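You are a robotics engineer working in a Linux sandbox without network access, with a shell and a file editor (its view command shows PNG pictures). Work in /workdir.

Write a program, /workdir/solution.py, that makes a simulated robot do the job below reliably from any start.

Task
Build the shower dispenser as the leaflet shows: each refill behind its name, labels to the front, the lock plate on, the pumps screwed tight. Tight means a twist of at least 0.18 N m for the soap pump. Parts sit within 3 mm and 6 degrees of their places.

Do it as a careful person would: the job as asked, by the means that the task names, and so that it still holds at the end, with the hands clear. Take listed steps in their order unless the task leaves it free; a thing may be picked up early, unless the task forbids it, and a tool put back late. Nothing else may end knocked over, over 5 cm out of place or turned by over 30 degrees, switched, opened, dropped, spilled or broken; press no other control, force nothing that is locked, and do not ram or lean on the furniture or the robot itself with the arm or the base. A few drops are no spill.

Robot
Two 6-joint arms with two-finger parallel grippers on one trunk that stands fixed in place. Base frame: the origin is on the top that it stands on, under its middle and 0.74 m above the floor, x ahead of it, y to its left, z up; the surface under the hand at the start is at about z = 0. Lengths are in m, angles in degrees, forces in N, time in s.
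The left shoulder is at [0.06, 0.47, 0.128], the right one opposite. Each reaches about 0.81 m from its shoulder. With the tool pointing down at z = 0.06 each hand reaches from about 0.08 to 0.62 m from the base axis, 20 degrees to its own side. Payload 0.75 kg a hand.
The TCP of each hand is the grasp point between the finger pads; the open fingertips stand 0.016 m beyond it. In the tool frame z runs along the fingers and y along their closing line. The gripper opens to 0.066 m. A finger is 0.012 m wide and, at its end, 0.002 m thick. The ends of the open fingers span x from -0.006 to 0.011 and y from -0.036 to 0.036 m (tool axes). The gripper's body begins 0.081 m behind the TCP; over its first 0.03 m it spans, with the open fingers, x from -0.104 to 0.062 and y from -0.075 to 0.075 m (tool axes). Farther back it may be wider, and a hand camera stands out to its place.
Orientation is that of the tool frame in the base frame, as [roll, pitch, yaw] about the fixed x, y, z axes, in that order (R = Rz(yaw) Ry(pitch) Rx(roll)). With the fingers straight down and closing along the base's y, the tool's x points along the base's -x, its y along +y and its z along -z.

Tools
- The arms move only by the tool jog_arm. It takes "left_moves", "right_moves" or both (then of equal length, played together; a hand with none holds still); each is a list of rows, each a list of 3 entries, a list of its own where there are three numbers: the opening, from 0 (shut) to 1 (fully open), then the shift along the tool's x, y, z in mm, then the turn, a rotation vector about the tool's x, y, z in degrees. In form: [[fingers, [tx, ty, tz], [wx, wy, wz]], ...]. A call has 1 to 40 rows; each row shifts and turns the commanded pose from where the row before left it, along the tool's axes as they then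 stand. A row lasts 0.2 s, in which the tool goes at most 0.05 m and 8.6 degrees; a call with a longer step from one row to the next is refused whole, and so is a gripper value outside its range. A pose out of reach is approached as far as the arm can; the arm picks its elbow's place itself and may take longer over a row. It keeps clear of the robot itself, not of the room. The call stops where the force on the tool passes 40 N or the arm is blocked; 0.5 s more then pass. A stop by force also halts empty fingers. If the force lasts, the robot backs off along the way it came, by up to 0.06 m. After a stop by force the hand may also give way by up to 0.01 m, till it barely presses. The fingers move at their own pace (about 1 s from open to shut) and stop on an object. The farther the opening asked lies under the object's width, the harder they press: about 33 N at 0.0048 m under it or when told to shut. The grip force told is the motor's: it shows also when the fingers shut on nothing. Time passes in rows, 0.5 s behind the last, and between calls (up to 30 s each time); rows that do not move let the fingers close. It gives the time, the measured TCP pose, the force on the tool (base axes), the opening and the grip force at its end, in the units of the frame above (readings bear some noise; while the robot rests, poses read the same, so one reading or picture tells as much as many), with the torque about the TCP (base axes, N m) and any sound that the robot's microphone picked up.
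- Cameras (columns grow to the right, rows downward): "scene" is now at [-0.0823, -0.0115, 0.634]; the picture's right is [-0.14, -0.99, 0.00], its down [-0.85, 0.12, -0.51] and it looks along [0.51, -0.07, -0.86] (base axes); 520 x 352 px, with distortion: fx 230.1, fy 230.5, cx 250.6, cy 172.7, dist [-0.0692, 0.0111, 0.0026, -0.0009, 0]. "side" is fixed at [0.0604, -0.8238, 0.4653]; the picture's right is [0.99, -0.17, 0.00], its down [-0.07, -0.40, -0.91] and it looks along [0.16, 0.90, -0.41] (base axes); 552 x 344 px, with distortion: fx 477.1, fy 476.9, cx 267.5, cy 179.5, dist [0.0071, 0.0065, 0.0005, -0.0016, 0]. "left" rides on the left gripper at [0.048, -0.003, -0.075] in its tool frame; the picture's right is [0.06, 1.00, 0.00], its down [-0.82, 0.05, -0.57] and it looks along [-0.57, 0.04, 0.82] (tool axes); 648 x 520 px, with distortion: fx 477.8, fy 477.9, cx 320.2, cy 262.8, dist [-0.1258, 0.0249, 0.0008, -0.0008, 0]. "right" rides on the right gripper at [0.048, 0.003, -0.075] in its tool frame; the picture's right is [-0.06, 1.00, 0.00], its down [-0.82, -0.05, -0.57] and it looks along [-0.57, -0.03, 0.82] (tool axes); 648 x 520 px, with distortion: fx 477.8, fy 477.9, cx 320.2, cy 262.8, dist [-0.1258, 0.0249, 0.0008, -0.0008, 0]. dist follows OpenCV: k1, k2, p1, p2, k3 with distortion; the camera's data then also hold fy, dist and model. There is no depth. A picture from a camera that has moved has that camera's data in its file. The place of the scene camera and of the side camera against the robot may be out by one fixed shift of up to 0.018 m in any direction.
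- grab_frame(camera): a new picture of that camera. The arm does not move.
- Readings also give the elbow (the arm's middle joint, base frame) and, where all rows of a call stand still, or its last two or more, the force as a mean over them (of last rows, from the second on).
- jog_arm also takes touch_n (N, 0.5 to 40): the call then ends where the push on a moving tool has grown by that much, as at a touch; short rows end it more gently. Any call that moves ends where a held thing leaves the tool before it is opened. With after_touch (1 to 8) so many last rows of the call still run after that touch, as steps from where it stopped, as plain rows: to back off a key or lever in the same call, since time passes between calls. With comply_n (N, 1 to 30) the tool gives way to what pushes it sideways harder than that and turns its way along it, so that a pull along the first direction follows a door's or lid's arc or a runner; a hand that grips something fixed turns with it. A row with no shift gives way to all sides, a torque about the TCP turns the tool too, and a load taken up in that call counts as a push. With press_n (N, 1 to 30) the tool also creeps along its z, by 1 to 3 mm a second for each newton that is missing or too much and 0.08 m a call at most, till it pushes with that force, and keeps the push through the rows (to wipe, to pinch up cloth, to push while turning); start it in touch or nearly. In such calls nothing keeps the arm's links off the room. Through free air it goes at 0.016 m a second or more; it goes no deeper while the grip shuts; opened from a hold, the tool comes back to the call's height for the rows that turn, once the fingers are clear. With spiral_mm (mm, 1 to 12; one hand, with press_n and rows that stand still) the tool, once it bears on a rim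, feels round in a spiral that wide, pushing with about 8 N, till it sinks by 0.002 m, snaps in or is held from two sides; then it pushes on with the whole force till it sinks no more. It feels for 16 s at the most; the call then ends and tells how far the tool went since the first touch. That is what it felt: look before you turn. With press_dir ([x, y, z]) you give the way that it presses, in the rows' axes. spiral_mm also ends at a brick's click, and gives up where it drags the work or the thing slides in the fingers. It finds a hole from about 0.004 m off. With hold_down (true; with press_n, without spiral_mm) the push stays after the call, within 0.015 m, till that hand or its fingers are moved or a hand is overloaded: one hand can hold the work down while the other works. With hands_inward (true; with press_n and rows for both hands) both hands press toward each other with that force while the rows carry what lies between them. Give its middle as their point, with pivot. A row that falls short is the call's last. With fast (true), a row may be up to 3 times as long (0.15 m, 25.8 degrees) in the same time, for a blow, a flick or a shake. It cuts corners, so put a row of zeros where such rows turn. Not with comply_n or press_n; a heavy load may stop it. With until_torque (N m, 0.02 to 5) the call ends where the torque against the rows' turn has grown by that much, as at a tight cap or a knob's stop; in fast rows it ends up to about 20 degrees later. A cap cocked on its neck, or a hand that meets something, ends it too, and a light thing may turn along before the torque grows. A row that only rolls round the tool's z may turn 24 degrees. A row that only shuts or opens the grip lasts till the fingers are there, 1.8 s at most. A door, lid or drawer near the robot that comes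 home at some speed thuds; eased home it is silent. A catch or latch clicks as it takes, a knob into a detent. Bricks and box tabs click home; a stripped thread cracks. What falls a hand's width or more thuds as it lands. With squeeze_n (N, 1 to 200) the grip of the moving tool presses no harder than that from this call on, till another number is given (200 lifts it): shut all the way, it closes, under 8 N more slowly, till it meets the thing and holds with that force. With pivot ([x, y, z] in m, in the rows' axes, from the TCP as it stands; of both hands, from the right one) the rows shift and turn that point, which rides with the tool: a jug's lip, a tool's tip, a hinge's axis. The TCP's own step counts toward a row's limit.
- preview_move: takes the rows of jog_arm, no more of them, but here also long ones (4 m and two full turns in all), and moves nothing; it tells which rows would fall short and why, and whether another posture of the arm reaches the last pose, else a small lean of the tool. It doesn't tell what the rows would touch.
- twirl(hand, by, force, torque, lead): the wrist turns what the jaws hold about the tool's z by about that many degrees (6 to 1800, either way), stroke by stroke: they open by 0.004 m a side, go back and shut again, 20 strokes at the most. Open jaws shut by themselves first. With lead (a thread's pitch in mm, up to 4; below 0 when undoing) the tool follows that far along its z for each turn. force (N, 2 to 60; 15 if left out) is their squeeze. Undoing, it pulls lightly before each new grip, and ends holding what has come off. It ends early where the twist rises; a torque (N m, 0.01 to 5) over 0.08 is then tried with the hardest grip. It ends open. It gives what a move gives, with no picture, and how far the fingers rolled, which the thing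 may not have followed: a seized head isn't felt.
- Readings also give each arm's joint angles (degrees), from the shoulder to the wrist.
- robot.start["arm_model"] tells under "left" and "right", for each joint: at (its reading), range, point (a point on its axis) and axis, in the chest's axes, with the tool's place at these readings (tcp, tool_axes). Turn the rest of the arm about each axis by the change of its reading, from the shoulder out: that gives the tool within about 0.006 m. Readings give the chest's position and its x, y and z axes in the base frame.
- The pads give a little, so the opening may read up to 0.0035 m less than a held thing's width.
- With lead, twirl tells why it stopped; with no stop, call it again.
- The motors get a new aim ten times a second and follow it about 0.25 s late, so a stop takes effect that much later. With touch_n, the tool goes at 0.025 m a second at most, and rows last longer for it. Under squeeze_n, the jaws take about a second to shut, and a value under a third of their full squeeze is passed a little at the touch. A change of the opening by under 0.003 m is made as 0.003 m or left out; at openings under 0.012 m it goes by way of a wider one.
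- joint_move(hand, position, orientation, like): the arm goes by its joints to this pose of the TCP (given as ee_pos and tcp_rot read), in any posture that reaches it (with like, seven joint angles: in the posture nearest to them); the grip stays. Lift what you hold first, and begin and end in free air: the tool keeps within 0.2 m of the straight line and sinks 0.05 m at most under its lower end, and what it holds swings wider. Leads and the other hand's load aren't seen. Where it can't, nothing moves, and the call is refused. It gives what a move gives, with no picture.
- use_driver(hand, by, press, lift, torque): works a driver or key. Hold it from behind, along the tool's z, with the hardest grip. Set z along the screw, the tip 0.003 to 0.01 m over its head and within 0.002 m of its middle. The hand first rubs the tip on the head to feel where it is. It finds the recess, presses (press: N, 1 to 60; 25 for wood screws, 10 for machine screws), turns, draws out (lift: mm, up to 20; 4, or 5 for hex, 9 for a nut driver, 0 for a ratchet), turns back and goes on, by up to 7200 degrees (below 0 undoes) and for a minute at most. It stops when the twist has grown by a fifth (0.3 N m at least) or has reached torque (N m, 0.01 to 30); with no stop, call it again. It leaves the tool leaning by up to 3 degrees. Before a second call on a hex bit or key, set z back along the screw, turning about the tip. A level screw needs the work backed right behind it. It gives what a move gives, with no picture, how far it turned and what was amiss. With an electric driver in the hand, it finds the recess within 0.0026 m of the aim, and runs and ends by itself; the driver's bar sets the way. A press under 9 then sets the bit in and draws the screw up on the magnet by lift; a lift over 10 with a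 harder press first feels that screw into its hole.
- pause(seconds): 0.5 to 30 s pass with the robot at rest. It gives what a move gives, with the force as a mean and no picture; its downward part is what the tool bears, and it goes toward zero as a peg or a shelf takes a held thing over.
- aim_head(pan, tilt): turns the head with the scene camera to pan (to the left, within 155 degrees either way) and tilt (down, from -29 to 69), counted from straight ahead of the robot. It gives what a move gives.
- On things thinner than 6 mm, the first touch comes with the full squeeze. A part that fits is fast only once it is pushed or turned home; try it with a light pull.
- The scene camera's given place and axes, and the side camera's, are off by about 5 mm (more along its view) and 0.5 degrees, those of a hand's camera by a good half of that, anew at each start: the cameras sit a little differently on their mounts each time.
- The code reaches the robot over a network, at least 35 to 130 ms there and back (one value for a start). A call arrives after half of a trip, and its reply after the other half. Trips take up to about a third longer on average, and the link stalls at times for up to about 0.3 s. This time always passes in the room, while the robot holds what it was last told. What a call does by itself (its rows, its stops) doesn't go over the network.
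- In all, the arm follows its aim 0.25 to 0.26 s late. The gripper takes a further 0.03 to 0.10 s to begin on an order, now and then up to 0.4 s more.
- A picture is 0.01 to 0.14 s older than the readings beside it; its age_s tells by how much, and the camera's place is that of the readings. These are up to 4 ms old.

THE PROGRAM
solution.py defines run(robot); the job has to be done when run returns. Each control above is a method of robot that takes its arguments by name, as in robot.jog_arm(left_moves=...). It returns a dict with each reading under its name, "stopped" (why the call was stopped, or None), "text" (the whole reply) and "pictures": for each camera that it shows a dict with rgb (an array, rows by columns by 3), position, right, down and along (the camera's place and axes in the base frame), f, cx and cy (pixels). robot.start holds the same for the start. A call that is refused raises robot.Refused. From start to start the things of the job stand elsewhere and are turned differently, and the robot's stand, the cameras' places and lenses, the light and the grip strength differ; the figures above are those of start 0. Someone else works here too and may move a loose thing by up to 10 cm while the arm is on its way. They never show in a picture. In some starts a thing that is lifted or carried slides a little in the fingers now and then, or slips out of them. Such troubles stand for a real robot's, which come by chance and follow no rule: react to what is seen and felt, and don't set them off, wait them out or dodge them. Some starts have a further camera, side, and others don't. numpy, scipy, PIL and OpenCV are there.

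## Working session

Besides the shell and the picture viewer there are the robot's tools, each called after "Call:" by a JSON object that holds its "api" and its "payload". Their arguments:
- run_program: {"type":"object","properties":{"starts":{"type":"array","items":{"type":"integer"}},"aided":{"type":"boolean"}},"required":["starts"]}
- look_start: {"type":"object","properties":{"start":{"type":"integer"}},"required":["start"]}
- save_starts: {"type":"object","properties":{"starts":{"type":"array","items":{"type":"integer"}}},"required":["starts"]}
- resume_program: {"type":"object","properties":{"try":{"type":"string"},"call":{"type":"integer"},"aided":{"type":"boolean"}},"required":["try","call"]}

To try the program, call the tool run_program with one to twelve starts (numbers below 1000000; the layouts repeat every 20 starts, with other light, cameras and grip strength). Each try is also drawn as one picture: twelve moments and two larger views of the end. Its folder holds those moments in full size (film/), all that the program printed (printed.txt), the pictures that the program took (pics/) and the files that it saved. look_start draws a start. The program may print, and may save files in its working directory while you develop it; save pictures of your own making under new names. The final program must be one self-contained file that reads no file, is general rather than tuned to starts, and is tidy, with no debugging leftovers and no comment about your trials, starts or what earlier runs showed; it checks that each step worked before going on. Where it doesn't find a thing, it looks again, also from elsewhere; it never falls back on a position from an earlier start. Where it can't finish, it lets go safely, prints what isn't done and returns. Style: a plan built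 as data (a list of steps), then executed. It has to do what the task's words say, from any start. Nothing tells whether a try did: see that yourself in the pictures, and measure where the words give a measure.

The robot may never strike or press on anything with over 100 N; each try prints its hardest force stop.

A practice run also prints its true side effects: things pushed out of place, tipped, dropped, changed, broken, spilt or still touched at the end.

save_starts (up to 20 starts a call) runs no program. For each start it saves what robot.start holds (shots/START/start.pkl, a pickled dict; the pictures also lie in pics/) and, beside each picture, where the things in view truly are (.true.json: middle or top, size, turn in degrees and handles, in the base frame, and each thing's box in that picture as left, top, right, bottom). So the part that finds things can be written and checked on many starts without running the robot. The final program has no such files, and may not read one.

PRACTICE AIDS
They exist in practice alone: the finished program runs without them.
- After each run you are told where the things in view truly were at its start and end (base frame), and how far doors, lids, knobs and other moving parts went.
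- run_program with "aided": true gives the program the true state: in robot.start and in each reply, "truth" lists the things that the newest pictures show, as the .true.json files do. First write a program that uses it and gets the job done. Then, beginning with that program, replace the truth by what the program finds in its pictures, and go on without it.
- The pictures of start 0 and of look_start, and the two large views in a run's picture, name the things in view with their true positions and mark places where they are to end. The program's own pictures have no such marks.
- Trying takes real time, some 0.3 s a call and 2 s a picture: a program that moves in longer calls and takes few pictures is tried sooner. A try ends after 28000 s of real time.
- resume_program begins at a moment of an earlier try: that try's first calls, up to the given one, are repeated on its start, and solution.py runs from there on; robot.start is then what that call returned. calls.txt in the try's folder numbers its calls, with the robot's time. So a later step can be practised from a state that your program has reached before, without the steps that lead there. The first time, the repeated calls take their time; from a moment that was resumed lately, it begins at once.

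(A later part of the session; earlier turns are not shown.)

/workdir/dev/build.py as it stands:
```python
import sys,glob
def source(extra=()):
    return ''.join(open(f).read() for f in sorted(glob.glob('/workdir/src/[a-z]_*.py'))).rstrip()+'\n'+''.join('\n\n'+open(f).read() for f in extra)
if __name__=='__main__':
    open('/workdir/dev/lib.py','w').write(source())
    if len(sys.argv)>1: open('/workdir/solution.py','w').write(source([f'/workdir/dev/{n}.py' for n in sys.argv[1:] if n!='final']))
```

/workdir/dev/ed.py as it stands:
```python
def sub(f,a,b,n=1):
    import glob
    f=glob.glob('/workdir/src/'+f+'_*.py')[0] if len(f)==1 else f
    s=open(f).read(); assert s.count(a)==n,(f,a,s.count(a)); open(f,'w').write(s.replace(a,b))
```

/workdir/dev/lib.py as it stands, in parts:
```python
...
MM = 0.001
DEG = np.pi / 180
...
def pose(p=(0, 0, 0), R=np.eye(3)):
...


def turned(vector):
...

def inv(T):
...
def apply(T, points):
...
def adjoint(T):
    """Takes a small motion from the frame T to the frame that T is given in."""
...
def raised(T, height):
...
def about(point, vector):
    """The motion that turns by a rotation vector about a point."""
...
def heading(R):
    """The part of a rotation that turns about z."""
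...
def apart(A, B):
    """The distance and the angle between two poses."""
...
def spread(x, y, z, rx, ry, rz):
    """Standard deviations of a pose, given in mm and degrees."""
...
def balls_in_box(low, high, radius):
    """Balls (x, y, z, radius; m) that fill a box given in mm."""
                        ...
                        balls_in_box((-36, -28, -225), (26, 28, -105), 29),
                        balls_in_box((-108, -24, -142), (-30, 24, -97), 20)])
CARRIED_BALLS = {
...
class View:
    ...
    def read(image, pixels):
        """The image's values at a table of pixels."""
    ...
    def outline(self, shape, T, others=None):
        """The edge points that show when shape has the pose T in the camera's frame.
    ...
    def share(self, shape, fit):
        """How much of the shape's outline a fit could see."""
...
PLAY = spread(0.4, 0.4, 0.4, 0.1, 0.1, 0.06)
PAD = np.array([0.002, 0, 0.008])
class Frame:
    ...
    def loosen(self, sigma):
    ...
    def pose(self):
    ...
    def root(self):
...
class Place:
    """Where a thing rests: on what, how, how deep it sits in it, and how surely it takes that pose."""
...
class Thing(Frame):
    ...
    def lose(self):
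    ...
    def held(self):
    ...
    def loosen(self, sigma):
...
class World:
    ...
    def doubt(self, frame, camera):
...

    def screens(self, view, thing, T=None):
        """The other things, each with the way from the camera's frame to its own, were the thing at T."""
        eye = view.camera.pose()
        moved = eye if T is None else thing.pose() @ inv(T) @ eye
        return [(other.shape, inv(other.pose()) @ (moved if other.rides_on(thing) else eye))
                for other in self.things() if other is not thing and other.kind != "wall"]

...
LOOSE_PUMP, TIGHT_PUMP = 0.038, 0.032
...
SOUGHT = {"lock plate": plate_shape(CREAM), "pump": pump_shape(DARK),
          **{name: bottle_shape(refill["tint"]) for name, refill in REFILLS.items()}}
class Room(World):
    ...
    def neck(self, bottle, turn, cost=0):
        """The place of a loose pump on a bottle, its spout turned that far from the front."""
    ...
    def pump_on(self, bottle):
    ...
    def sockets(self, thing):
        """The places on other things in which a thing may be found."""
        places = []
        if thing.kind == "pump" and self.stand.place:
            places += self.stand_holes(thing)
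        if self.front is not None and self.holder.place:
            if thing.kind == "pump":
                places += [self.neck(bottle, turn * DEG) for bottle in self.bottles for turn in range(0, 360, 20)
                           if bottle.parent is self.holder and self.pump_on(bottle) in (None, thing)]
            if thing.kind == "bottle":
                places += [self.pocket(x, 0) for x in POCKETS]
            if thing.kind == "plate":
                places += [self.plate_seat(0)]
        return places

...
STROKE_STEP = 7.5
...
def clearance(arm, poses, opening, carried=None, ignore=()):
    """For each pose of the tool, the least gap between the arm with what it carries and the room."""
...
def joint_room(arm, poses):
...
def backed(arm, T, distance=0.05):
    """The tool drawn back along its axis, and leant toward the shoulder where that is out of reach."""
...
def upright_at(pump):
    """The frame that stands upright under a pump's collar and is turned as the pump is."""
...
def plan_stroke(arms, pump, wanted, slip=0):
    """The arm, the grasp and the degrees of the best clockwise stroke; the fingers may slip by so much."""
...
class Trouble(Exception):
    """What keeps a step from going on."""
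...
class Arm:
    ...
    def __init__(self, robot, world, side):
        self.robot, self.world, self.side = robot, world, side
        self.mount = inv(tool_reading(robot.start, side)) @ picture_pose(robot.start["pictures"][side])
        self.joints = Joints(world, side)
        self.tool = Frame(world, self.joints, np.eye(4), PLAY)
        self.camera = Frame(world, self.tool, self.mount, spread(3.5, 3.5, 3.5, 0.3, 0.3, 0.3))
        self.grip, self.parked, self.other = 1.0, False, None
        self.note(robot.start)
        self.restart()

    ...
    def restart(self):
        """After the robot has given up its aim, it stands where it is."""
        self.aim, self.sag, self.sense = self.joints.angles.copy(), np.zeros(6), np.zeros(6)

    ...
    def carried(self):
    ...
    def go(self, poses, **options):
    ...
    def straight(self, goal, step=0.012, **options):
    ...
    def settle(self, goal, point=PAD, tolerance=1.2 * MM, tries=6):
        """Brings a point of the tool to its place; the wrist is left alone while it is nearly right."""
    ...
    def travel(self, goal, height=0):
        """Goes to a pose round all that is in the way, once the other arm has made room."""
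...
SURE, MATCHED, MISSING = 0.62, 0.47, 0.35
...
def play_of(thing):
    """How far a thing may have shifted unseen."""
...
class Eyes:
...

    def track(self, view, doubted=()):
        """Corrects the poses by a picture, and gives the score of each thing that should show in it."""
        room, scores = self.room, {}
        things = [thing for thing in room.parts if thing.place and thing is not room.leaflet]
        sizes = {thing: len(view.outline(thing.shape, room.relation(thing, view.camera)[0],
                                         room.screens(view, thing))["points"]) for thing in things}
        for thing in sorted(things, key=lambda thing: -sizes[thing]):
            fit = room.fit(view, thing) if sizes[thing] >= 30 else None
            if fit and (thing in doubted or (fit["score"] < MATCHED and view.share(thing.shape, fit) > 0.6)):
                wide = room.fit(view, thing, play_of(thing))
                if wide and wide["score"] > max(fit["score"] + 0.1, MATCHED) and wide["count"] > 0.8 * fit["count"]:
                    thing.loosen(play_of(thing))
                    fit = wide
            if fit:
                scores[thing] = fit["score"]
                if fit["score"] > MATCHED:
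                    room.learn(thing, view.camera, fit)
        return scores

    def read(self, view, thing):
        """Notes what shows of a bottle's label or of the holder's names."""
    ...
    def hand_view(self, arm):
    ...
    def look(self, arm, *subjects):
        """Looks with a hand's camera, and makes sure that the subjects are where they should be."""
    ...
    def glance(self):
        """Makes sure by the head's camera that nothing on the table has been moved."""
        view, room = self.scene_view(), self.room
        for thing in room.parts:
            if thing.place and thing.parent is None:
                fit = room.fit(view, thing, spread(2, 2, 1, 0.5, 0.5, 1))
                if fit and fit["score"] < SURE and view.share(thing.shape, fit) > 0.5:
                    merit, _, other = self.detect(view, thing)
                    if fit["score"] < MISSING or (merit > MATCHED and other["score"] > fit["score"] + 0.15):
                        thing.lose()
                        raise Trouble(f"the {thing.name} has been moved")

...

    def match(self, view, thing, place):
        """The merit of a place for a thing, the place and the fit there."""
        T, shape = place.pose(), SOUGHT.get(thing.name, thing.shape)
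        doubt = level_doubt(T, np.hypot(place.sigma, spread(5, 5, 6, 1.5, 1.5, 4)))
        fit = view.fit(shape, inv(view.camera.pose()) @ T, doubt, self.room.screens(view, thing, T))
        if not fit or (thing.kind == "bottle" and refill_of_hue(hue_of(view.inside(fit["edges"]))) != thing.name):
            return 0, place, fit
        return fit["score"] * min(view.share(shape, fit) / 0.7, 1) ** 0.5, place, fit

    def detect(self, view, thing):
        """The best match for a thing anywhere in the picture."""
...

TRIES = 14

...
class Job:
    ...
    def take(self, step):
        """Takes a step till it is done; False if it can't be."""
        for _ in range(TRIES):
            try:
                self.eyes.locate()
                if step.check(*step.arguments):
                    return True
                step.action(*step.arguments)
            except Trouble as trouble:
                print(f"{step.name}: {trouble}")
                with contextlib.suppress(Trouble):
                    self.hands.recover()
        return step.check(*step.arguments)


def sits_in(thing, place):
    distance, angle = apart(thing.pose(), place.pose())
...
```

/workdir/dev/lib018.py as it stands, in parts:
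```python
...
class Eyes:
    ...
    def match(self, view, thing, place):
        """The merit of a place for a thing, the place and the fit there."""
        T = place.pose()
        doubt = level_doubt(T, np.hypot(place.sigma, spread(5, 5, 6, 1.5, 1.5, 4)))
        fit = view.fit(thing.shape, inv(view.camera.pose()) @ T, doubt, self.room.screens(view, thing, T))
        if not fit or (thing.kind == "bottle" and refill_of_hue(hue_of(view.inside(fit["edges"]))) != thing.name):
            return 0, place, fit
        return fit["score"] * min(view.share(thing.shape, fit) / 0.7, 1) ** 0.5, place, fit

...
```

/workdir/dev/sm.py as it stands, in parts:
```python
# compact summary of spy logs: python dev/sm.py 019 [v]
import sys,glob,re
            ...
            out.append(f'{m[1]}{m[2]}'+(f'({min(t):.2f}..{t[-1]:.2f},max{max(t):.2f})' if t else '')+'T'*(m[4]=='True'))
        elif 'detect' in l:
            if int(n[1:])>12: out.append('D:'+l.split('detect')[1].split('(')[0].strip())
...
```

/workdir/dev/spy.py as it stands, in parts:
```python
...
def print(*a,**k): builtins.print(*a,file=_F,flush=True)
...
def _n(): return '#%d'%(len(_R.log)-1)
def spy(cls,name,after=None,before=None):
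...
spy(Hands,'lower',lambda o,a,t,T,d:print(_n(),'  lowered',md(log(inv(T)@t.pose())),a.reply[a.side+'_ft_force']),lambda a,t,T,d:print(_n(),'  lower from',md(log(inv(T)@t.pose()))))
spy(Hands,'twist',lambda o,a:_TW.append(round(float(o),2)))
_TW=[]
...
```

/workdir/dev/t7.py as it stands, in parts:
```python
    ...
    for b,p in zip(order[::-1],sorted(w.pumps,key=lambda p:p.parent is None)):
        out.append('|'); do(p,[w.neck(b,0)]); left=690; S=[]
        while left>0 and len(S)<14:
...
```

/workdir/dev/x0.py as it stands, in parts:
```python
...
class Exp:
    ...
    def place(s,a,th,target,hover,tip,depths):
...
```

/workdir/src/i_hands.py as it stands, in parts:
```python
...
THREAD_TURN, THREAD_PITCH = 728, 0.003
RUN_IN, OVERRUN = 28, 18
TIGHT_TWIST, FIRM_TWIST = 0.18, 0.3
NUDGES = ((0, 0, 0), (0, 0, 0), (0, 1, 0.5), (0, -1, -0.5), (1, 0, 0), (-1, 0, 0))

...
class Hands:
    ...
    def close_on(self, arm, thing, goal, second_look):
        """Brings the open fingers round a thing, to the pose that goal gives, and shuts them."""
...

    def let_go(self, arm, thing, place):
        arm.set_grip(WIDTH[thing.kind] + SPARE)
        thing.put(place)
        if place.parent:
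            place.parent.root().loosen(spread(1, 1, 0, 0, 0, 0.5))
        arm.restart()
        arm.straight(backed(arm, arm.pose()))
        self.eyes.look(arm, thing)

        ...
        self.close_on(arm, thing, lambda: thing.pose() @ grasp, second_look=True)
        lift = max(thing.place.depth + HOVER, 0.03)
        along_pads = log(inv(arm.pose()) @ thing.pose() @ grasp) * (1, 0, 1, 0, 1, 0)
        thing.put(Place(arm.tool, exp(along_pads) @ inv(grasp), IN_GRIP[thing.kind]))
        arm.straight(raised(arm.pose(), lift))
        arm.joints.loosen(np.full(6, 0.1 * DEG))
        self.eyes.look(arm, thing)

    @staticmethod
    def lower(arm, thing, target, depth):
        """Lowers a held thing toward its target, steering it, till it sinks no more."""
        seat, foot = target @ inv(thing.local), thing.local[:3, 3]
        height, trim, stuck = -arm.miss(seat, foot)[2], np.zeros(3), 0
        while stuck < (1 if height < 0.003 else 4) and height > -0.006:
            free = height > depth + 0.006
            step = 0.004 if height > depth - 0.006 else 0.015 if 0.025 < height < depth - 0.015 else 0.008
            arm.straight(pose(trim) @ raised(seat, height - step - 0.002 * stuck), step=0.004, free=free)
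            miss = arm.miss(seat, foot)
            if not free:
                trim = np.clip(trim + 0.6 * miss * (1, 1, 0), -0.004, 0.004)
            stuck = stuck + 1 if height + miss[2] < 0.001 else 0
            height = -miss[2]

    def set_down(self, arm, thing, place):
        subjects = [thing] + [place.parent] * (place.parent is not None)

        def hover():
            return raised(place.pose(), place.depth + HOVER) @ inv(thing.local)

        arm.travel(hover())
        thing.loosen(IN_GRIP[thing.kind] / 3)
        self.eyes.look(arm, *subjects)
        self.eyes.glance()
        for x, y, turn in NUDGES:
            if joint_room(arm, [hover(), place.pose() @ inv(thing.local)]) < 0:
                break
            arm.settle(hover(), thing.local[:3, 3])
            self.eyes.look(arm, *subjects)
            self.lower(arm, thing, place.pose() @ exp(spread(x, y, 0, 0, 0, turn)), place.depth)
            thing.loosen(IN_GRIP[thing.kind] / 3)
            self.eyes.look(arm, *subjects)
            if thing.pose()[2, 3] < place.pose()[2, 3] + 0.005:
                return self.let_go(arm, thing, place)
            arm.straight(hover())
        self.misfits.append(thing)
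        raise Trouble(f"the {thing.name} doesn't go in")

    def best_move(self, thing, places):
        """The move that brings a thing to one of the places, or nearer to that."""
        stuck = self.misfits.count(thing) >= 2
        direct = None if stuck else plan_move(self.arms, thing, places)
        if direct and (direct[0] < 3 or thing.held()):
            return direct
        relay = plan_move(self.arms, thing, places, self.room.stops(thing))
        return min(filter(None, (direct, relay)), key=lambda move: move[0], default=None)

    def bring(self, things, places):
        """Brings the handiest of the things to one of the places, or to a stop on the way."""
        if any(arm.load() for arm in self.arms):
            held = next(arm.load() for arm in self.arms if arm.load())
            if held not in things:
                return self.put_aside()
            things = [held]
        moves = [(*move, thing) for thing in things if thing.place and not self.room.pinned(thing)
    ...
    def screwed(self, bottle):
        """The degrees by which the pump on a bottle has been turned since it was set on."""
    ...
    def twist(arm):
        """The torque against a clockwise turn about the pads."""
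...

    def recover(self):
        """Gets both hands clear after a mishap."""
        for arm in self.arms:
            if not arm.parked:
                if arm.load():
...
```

```bash
cd /workdir && python - <<'E'
exec(open('dev/ed.py').read())
sub('i','''        arm.restart()
        arm.straight(backed(arm, arm.pose()))''','''        arm.straight(backed(arm, arm.pose()))''')
sub('g','''        self.aim, self.sag, self.sense = self.joints.angles.copy(), np.zeros(6), np.zeros(6)''','''        self.aim, self.sense = self.joints.angles.copy(), np.zeros(6)''')
sub('g','''        self.grip, self.parked, self.other = 1.0, False, None''','''        self.grip, self.sag, self.parked, self.other = 1.0, np.zeros(6), False, None''')
sub('g','''"""After the robot has given up its aim, it stands where it is."""''','''"""After a stop, the robot aims at where it stands."""''')
sub('b','''                        balls_in_box((-108, -24, -142), (-30, 24, -97), 20)])''','''                        balls_in_box((-108, -24, -142), (-30, 24, -97), 20)]) + (0, 0, 0, 7 * MM)''')
sub('h','''    if thing.kind == "pump":
        return spread(4, 4, 4, 4, 4, 30)
    return spread(5, 5, 0, 0, 0, 5) if thing.kind in ("holder", "stand") else spread(5, 5, 5, 3, 3, 5)
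''','''    if thing.kind == "pump":
        return spread(3, 3, 4, 4, 4, 30)
    if thing.parent:
        return spread(0.7, 0.7, 4, 1.5, 1.5, 1.5)
    return spread(5, 5, 0, 0, 0, 4) if thing.kind in ("holder", "stand") else spread(5, 5, 3, 3, 3, 5)
''')
sub('h','''    def track(self, view, doubted=()):''','''    def refit(self, view, thing, fit):
        """A clearly better fit, if the thing, what it stands in or the camera may have shifted; else the old one."""
        before = self.room.covariance.copy()
        thing.loosen(play_of(thing))
        if thing.parent and not thing.held():
            thing.root().loosen(play_of(thing.root()))
        (view.camera.parent or view.camera).loosen(4 * PLAY)
        wide = self.room.fit(view, thing)
        if wide and wide["score"] > max(fit["score"] + 0.1, MATCHED) and wide["count"] > 0.8 * fit["count"]:
            return wide
        self.room.covariance = before
        return fit

    def track(self, view, doubted=()):''')
sub('h','''                wide = room.fit(view, thing, play_of(thing))
                if wide and wide["score"] > max(fit["score"] + 0.1, MATCHED) and wide["count"] > 0.8 * fit["count"]:
                    thing.loosen(play_of(thing))
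                    fit = wide
''','''                fit = self.refit(view, thing, fit)
''')
sub('h','''                fit = room.fit(view, thing, spread(2, 2, 1, 0.5, 0.5, 1))
                if fit and fit["score"] < SURE and view.share(thing.shape, fit) > 0.5:
                    merit, _, other = self.detect(view, thing)
                    if fit["score"] < MISSING or (merit > MATCHED and other["score"] > fit["score"] + 0.15):
                        thing.lose()
''','''                fit = room.fit(view, thing, spread(3, 3, 1, 0.5, 0.5, 1))
                if fit and fit["score"] < SURE and view.share(thing.shape, fit) > 0.5:
                    merit, _, best = self.detect(view, thing)
                    better = merit > MATCHED and best["score"] > fit["score"] + 0.15
                    if better and apart(view.camera.pose() @ best["pose"], thing.pose())[0] < 0.01:
                        thing.loosen(play_of(thing))
                    elif better or fit["score"] < MISSING:
                        thing.lose()
''')
sub('h','''        T, shape = place.pose(), SOUGHT.get(thing.name, thing.shape)
''','''        T = place.pose()
        shape = thing.shape if place.parent is self.room.holder else SOUGHT.get(thing.name, thing.shape)
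''')
sub('h','''    def match(self, view, thing, place):''','''    def peek(self, arm, base):
        """Looks at the holder or the stand from a little aside, past the thing in the hand."""
        view, room = self.hand_view(arm), self.room

        def edges_seen(shift):
            T = pose(-shift) @ base.pose()
            return len(view.outline(base.shape, inv(view.camera.pose()) @ T, room.screens(view, base, T))["points"])

        shifts = self.rng.uniform((-0.08, -0.08, 0), (0.08, 0.08, 0.05), (40, 3))
        for shift in sorted(shifts, key=edges_seen, reverse=True):
            T = pose(shift) @ arm.pose()
            if joint_room(arm, [T]) > 4 * DEG and clearance(arm, [T], arm.opening, arm.carried())[0] > 0.01:
                with contextlib.suppress(Trouble):
                    arm.travel(T)
                self.look(arm, base)
                return

    def match(self, view, thing, place):''')
sub('d','''    def screens(self, view, thing, T=None):''','''    def vagueness(self, place, thing):
        """How unsure it is where a place is, as seen from a thing: the largest level deviation."""
        A = adjoint(inv(place.local))[:2]
        return np.sqrt(np.linalg.eigvalsh(A @ self.doubt(place.parent, thing) @ A.T)[-1]) if place.parent else 0

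    def screens(self, view, thing, T=None):''')
sub('i','''NUDGES = ((0, 0, 0), (0, 0, 0), (0, 1, 0.5), (0, -1, -0.5), (1, 0, 0), (-1, 0, 0))''','''NUDGES = ((0, 0, 0), (0, 0, 0), (1.5, 0, 0), (-1.5, 0, 0), (0, 1.5, 0.5), (0, -1.5, -0.5))
VAGUE = {"bottle": 0.8 * MM, "plate": 0.8 * MM, "pump": 2 * MM}''')
sub('i','''                break
            arm.settle(hover(), thing.local[:3, 3])
''','''                break
            if self.room.vagueness(place, thing) > VAGUE[thing.kind]:
                self.eyes.peek(arm, place.parent.root())
                arm.travel(hover())
            arm.settle(hover(), thing.local[:3, 3])
''')
sub('i','''            arm.straight(hover())
        self.misfits''','''            arm.straight(hover())
            self.jostle(place)
        self.misfits''')
sub('i','''        if place.parent:
            place.parent.root().loosen(spread(1, 1, 0, 0, 0, 0.5))
''','''        self.jostle(place)
''')
sub('i','''    def let_go(self, arm, thing, place):''','''    @staticmethod
    def jostle(place):
        """What has been pressed on may have slid a little."""
        if place.parent:
            place.parent.root().loosen(spread(1.5, 1.5, 0, 0, 0, 0.5))

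    def let_go(self, arm, thing, place):''')
sub('i','''        return min(filter(None, (direct, relay)), key=lambda move: move[0], default=None)''','''        return relay if relay and not (direct and direct[0] < relay[0] + 0.7) else direct''')
s=open('src/i_hands.py').read()
a=s.index('    @staticmethod\n    def helix'); b=s.index('    def recover(self):')
s=s[:a]+'''    @staticmethod
    def helix(start, turn, step):
        """The degrees and the tool's pose at each step of a clockwise stroke."""
        return [(angle, raised(about(apply(start, PAD), -Z * angle * DEG) @ start, -THREAD_PITCH * angle / 360))
                for angle in np.linspace(0, turn, int(turn / step) + 2)[1:]]

    def tighten(self, arm, turn, least):
        """Turns in small steps, past the least degrees only till the twist is firm.

        Gives by how much the twist has varied and whether it has become firm.
        """
        twists = []
        for angle, T in self.helix(arm.joints.pose(), turn, 2.5):
            arm.go([T], free=False)
            twists.append(self.twist(arm))
            if angle > least and twists[-1] - min(np.median(twists[:5]), 0.2) > FIRM_TWIST:
                return max(np.ptp(twists), FIRM_TWIST), True
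        return np.ptp(twists), False

    def screw(self, bottle):
        """One stroke on a bottle's pump: a long one, or near the thread's end a slow one that tightens."""
        pump, before = self.room.pump_on(bottle), self.screwed(bottle)
        thread, left = self.threads[bottle], THREAD_TURN - before
        last = left < RUN_IN + 15 or thread.stalled
        ahead = 0 if thread.stalled else left if left > -8 else 70
        wanted = max(ahead + OVERRUN, 25) if last else left - RUN_IN
        stroke = plan_stroke(self.arms, pump, wanted, OVERRUN + 10 if last else 0)
        if stroke is None:
            raise Trouble("the pump can't be reached")
        arm, grasp, turn = stroke
        self.close_on(arm, pump, lambda: upright_at(pump) @ grasp, second_look=False)
        start, rise, firm = arm.joints.pose(), 0, False
        if last:
            rise, firm = self.tighten(arm, turn, 15 if thread.stalled else left - 5)
        else:
            pressed = raised(start, -START_PRESS if before < 30 else 0)
            arm.go([pressed] + [T for _, T in self.helix(pressed, turn, STROKE_STEP)], free=False, until_torque=0.3)
        rolled = (15 - heading(arm.joints.pose() @ inv(start)) / DEG) % 360 - 15
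        followed = np.clip(ahead, rolled - OVERRUN, rolled) if last else rolled
        thread.turn = before + followed
        sunk = min(thread.turn, THREAD_TURN) / 360 * THREAD_PITCH
        local = pose((LOOSE_PUMP - sunk) * Z) @ turned(Z * (heading(pump.local) - followed * DEG))
        self.let_go(arm, pump, Place(bottle, local, spread(1, 1, 2, 1.5, 1.5, 10), pump.place.depth))
        gained = self.screwed(bottle) - before
        thread.stalled = firm or gained < min(20, turn / 2)
        thread.tight = (firm and abs(gained - left) < 8) or (rise > TIGHT_TWIST and rolled - gained > 7)

'''+s[b:]
open('src/i_hands.py','w').write(s)
sub('i','''RUN_IN, OVERRUN = 28, 18
''','''RUN_IN, OVERRUN = 28, 18
START_PRESS = 0.003
''')
sub('j','TRIES = 14','MOST_ACTIONS, MOST_TROUBLES = 36, 8')
sub('j','''        for _ in range(TRIES):
            try:''','''        troubles = 0
        for _ in range(MOST_ACTIONS):
            try:''')
sub('j','''                    self.hands.recover()
''','''                    self.hands.recover()
                troubles += 1
                if troubles == MOST_TROUBLES:
                    break
''')
s=open('dev/spy.py').read()
s=s.replace("spy(Hands,'twist'","spy(Eyes,'peek',None,lambda s,a,b:print(_n(),'  peek'))\nspy(World,'vagueness',lambda o,*a:print(_n(),'  vague %.2f'%(o/MM)))\nspy(Hands,'twist'")
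open('dev/spy.py','w').write(s)
sub('dev/sm.py',"        elif 'detect' in l:","        elif ' vague ' in l: out.append('v'+l.split()[-1][:3])\n        elif l.endswith('peek'): out.append('P')\n        elif 'detect' in l:")
sub('dev/t7.py',"w.neck(b,0)","w.neck(b,8*DEG)")
E
python dev/build.py dbg spy && (OMP_NUM_THREADS=1 python dev/t7.py 0 10 > /tmp/o1 & OMP_NUM_THREADS=1 python dev/t7.py 10 20 > /tmp/o2; wait; cat /tmp/o1 /tmp/o2 | sed 's/F /F/g')
```

```text
120 r40/1.2 l30/0.8 l10/0.3 | r0/0.2 | r30/0.8 r0:322 r0:322 r0:45 Fr0:55 | r0/0.3 r0:315 r0:322 r0:52 Fr0:55 | r0/0.2 r0:322 r0:322 r0:45 Fr0:55 12s
121 NONE(relay l0/2.1) l30/0.8 l10/0.5 | r0/0.2 | r20/0.7 l10:172 l10:172 l10:172 l10:172 Fr10:55 | r10/0.3 r0:322 r0:322 r0:45 Fr0:55 | r0/0.2 r0:322 r0:322 r0:45 Fr0:55 15s
122 l30/0.8 l10/0.6 l0/0.2 | r10/0.3 | l60/2.6 r0:322 r0:322 l0:45 Fl0:55 | r10/0.3 r0:315 r0:322 r0:52 Fr0:55 | r0/0.2 r0:315 r10:322 r0:52 Fr0:55 11s
123 r30/0.9 NONE(relay l0/2.7) l20/0.5 | r0/0.2 | r20/0.5 r0:322 r0:322 r0:45 Fr0:55 | r0/0.2 r0:322 r0:322 r0:45 Fr0:55 | r0/0.2 r0:322 r0:322 r0:45 Fr0:55 13s
124 l30/0.8 l10/0.3 l0/0.2 | r10/0.3 | l60/3.1(relay r0/2.0) l0:240 l0:322 l0:128 Fl0:55 | r30/0.8 r10:158 l20:150 l30:158 r10:128 r10:98 Fr10:55 | r0/0.3 r0:315 r0:322 r0:52 Fr0:55 13s
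125 l10/0.3 l10/0.3 l0/0.2 | l30/1.5 | r30/0.8 l0:248 l0:330 l0:112 Fl0:55 | r10/0.3 r0:300 r0:322 r0:68 Fl0:55 | r0/0.2 r0:300 r0:322 r0:68 Fr0:55 12s
126 r40/1.2 l30/0.8 l10/0.3 | r0/0.2 | r20/0.6 l10:180 l10:180 l10:180 l10:150 Fl0:55 | r0/0.2 r0:322 r0:322 r0:45 Fr0:55 | r0/0.2 r0:330 r0:330 r0:30 Fr0:55 11s
127 l30/0.8 l10/0.3 l0/0.2 | l10/0.3 | r40/1.2 l0:270 l0:330 l0:90 Fl0:55 | r20/0.5 l0:270 l0:322 l0:98 Fl0:55 | r10/0.3 r0:330 r0:330 r0:30 Fr0:55 10s
128 l20/0.5 l0/0.2 l0/0.2 | l10/0.3 | r60/3.8(relay NONE) l0:248 l0:322 l0:120 Fl0:55 | r30/1.0 l0:255 l0:322 l0:112 Fl0:55 | r10/0.3 r0:322 r0:322 r0:45 Fr0:55 11s
129 l10/0.3 l0/0.2 l0/0.2 | l0/0.2 | r40/1.2 l0:248 l0:322 l0:120 Fl0:55 | r20/0.5 l0:255 l0:330 l0:105 Fl0:55 | r10/0.3 r0:322 r0:322 r0:45 Fr0:55 11s
130 l30/1.2 l10/0.3 l0/0.2 | r0/0.2 | r50/3.3(relay NONE) l0:240 l0:322 l0:128 Fl0:55 | r10/0.3 r0:300 r0:322 r0:68 Fr0:55 | r0/0.2 r0:308 r0:330 r0:52 Fr0:55 14s
131 r50/2.3 l20/0.5 l0/0.2 | r0/0.2 | r30/0.9 l0:262 l0:322 l0:105 Fl0:55 | r10/0.3 r0:315 r0:322 r0:52 Fr0:55 | r0/0.2 r0:322 r0:322 r0:45 Fr0:55 11s
132 l40/1.7 l20/0.5 l10/0.3 | r0/0.2 | r30/0.9 l0:262 l0:330 l0:98 Fl0:55 | r10/0.3 r0:322 r0:322 r0:45 Fr0:55 | r0/0.2 r0:322 r0:330 r0:38 Fr0:55 11s
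133 NONE(relay l0/2.7) l30/1.0 l10/0.3 | r10/0.3 | r30/0.8 l20:150 l20:150 l20:150 r30:120 l20:120 Fl20:55 | r20/0.5 r0:322 r0:322 r0:45 Fr0:55 | r0/0.2 r0:330 r0:330 r0:30 Fr0:55 13s
134 r40/3.2(relay l0/0.9) l30/0.8 l10/0.3 | r0/0.2 | r20/0.5 l10:150 l20:165 r10:120 r10:172 r10:82 Fr10:55 | r10/0.3 r0:322 r0:322 r0:45 Fr0:55 | r0/0.2 r0:322 r0:322 r0:45 Fr0:55 15s
135 l10/0.3 l0/0.2 l10/0.3 | l0/0.2 | r40/1.2 l0:255 l0:330 l0:105 Fl0:55 | r20/0.5 l0:262 l0:330 l0:98 Fl0:55 | NONE(relay r50/2.9) r0:322 r0:322 r0:45 Fr0:55 13s
136 l30/0.9 l10/0.3 l0/0.3 | r0/0.2 | r30/0.8 l0:262 l0:322 l0:105 Fl0:55 | r10/0.3 r0:322 r0:322 r0:45 Fr0:55 | r0/0.2 r0:322 r0:322 r0:45 Fr0:55 11s
137 r30/1.4 l20/0.5 l0/0.2 | r0/0.2 | r20/0.5 r0:315 r0:322 l0:52 Fl0:55 | r0/0.2 r0:322 r0:322 r0:45 Fr0:55 | r0/0.2 r0:322 r0:322 r0:45 Fr0:55 11s
138 l30/0.8 l10/0.3 l10/0.4 | r0/0.2 | r20/0.7 l0:292 l0:322 l0:75 Fl0:55 | r10/0.3 r0:322 r0:322 r0:45 Fr0:55 | r0/0.2 r0:322 r10:322 r0:45 Fr0:55 11s
139 l30/0.8 l10/0.3 l10/0.3 | r10/0.3 | r40/1.2 l0:248 l0:322 l0:120 Fl0:55 | r20/0.5 l20:158 l20:158 l20:158 r10:128 r10:90 Fr10:55 | r10/0.3 r0:322 r0:322 r0:45 Fr0:55 12s
```

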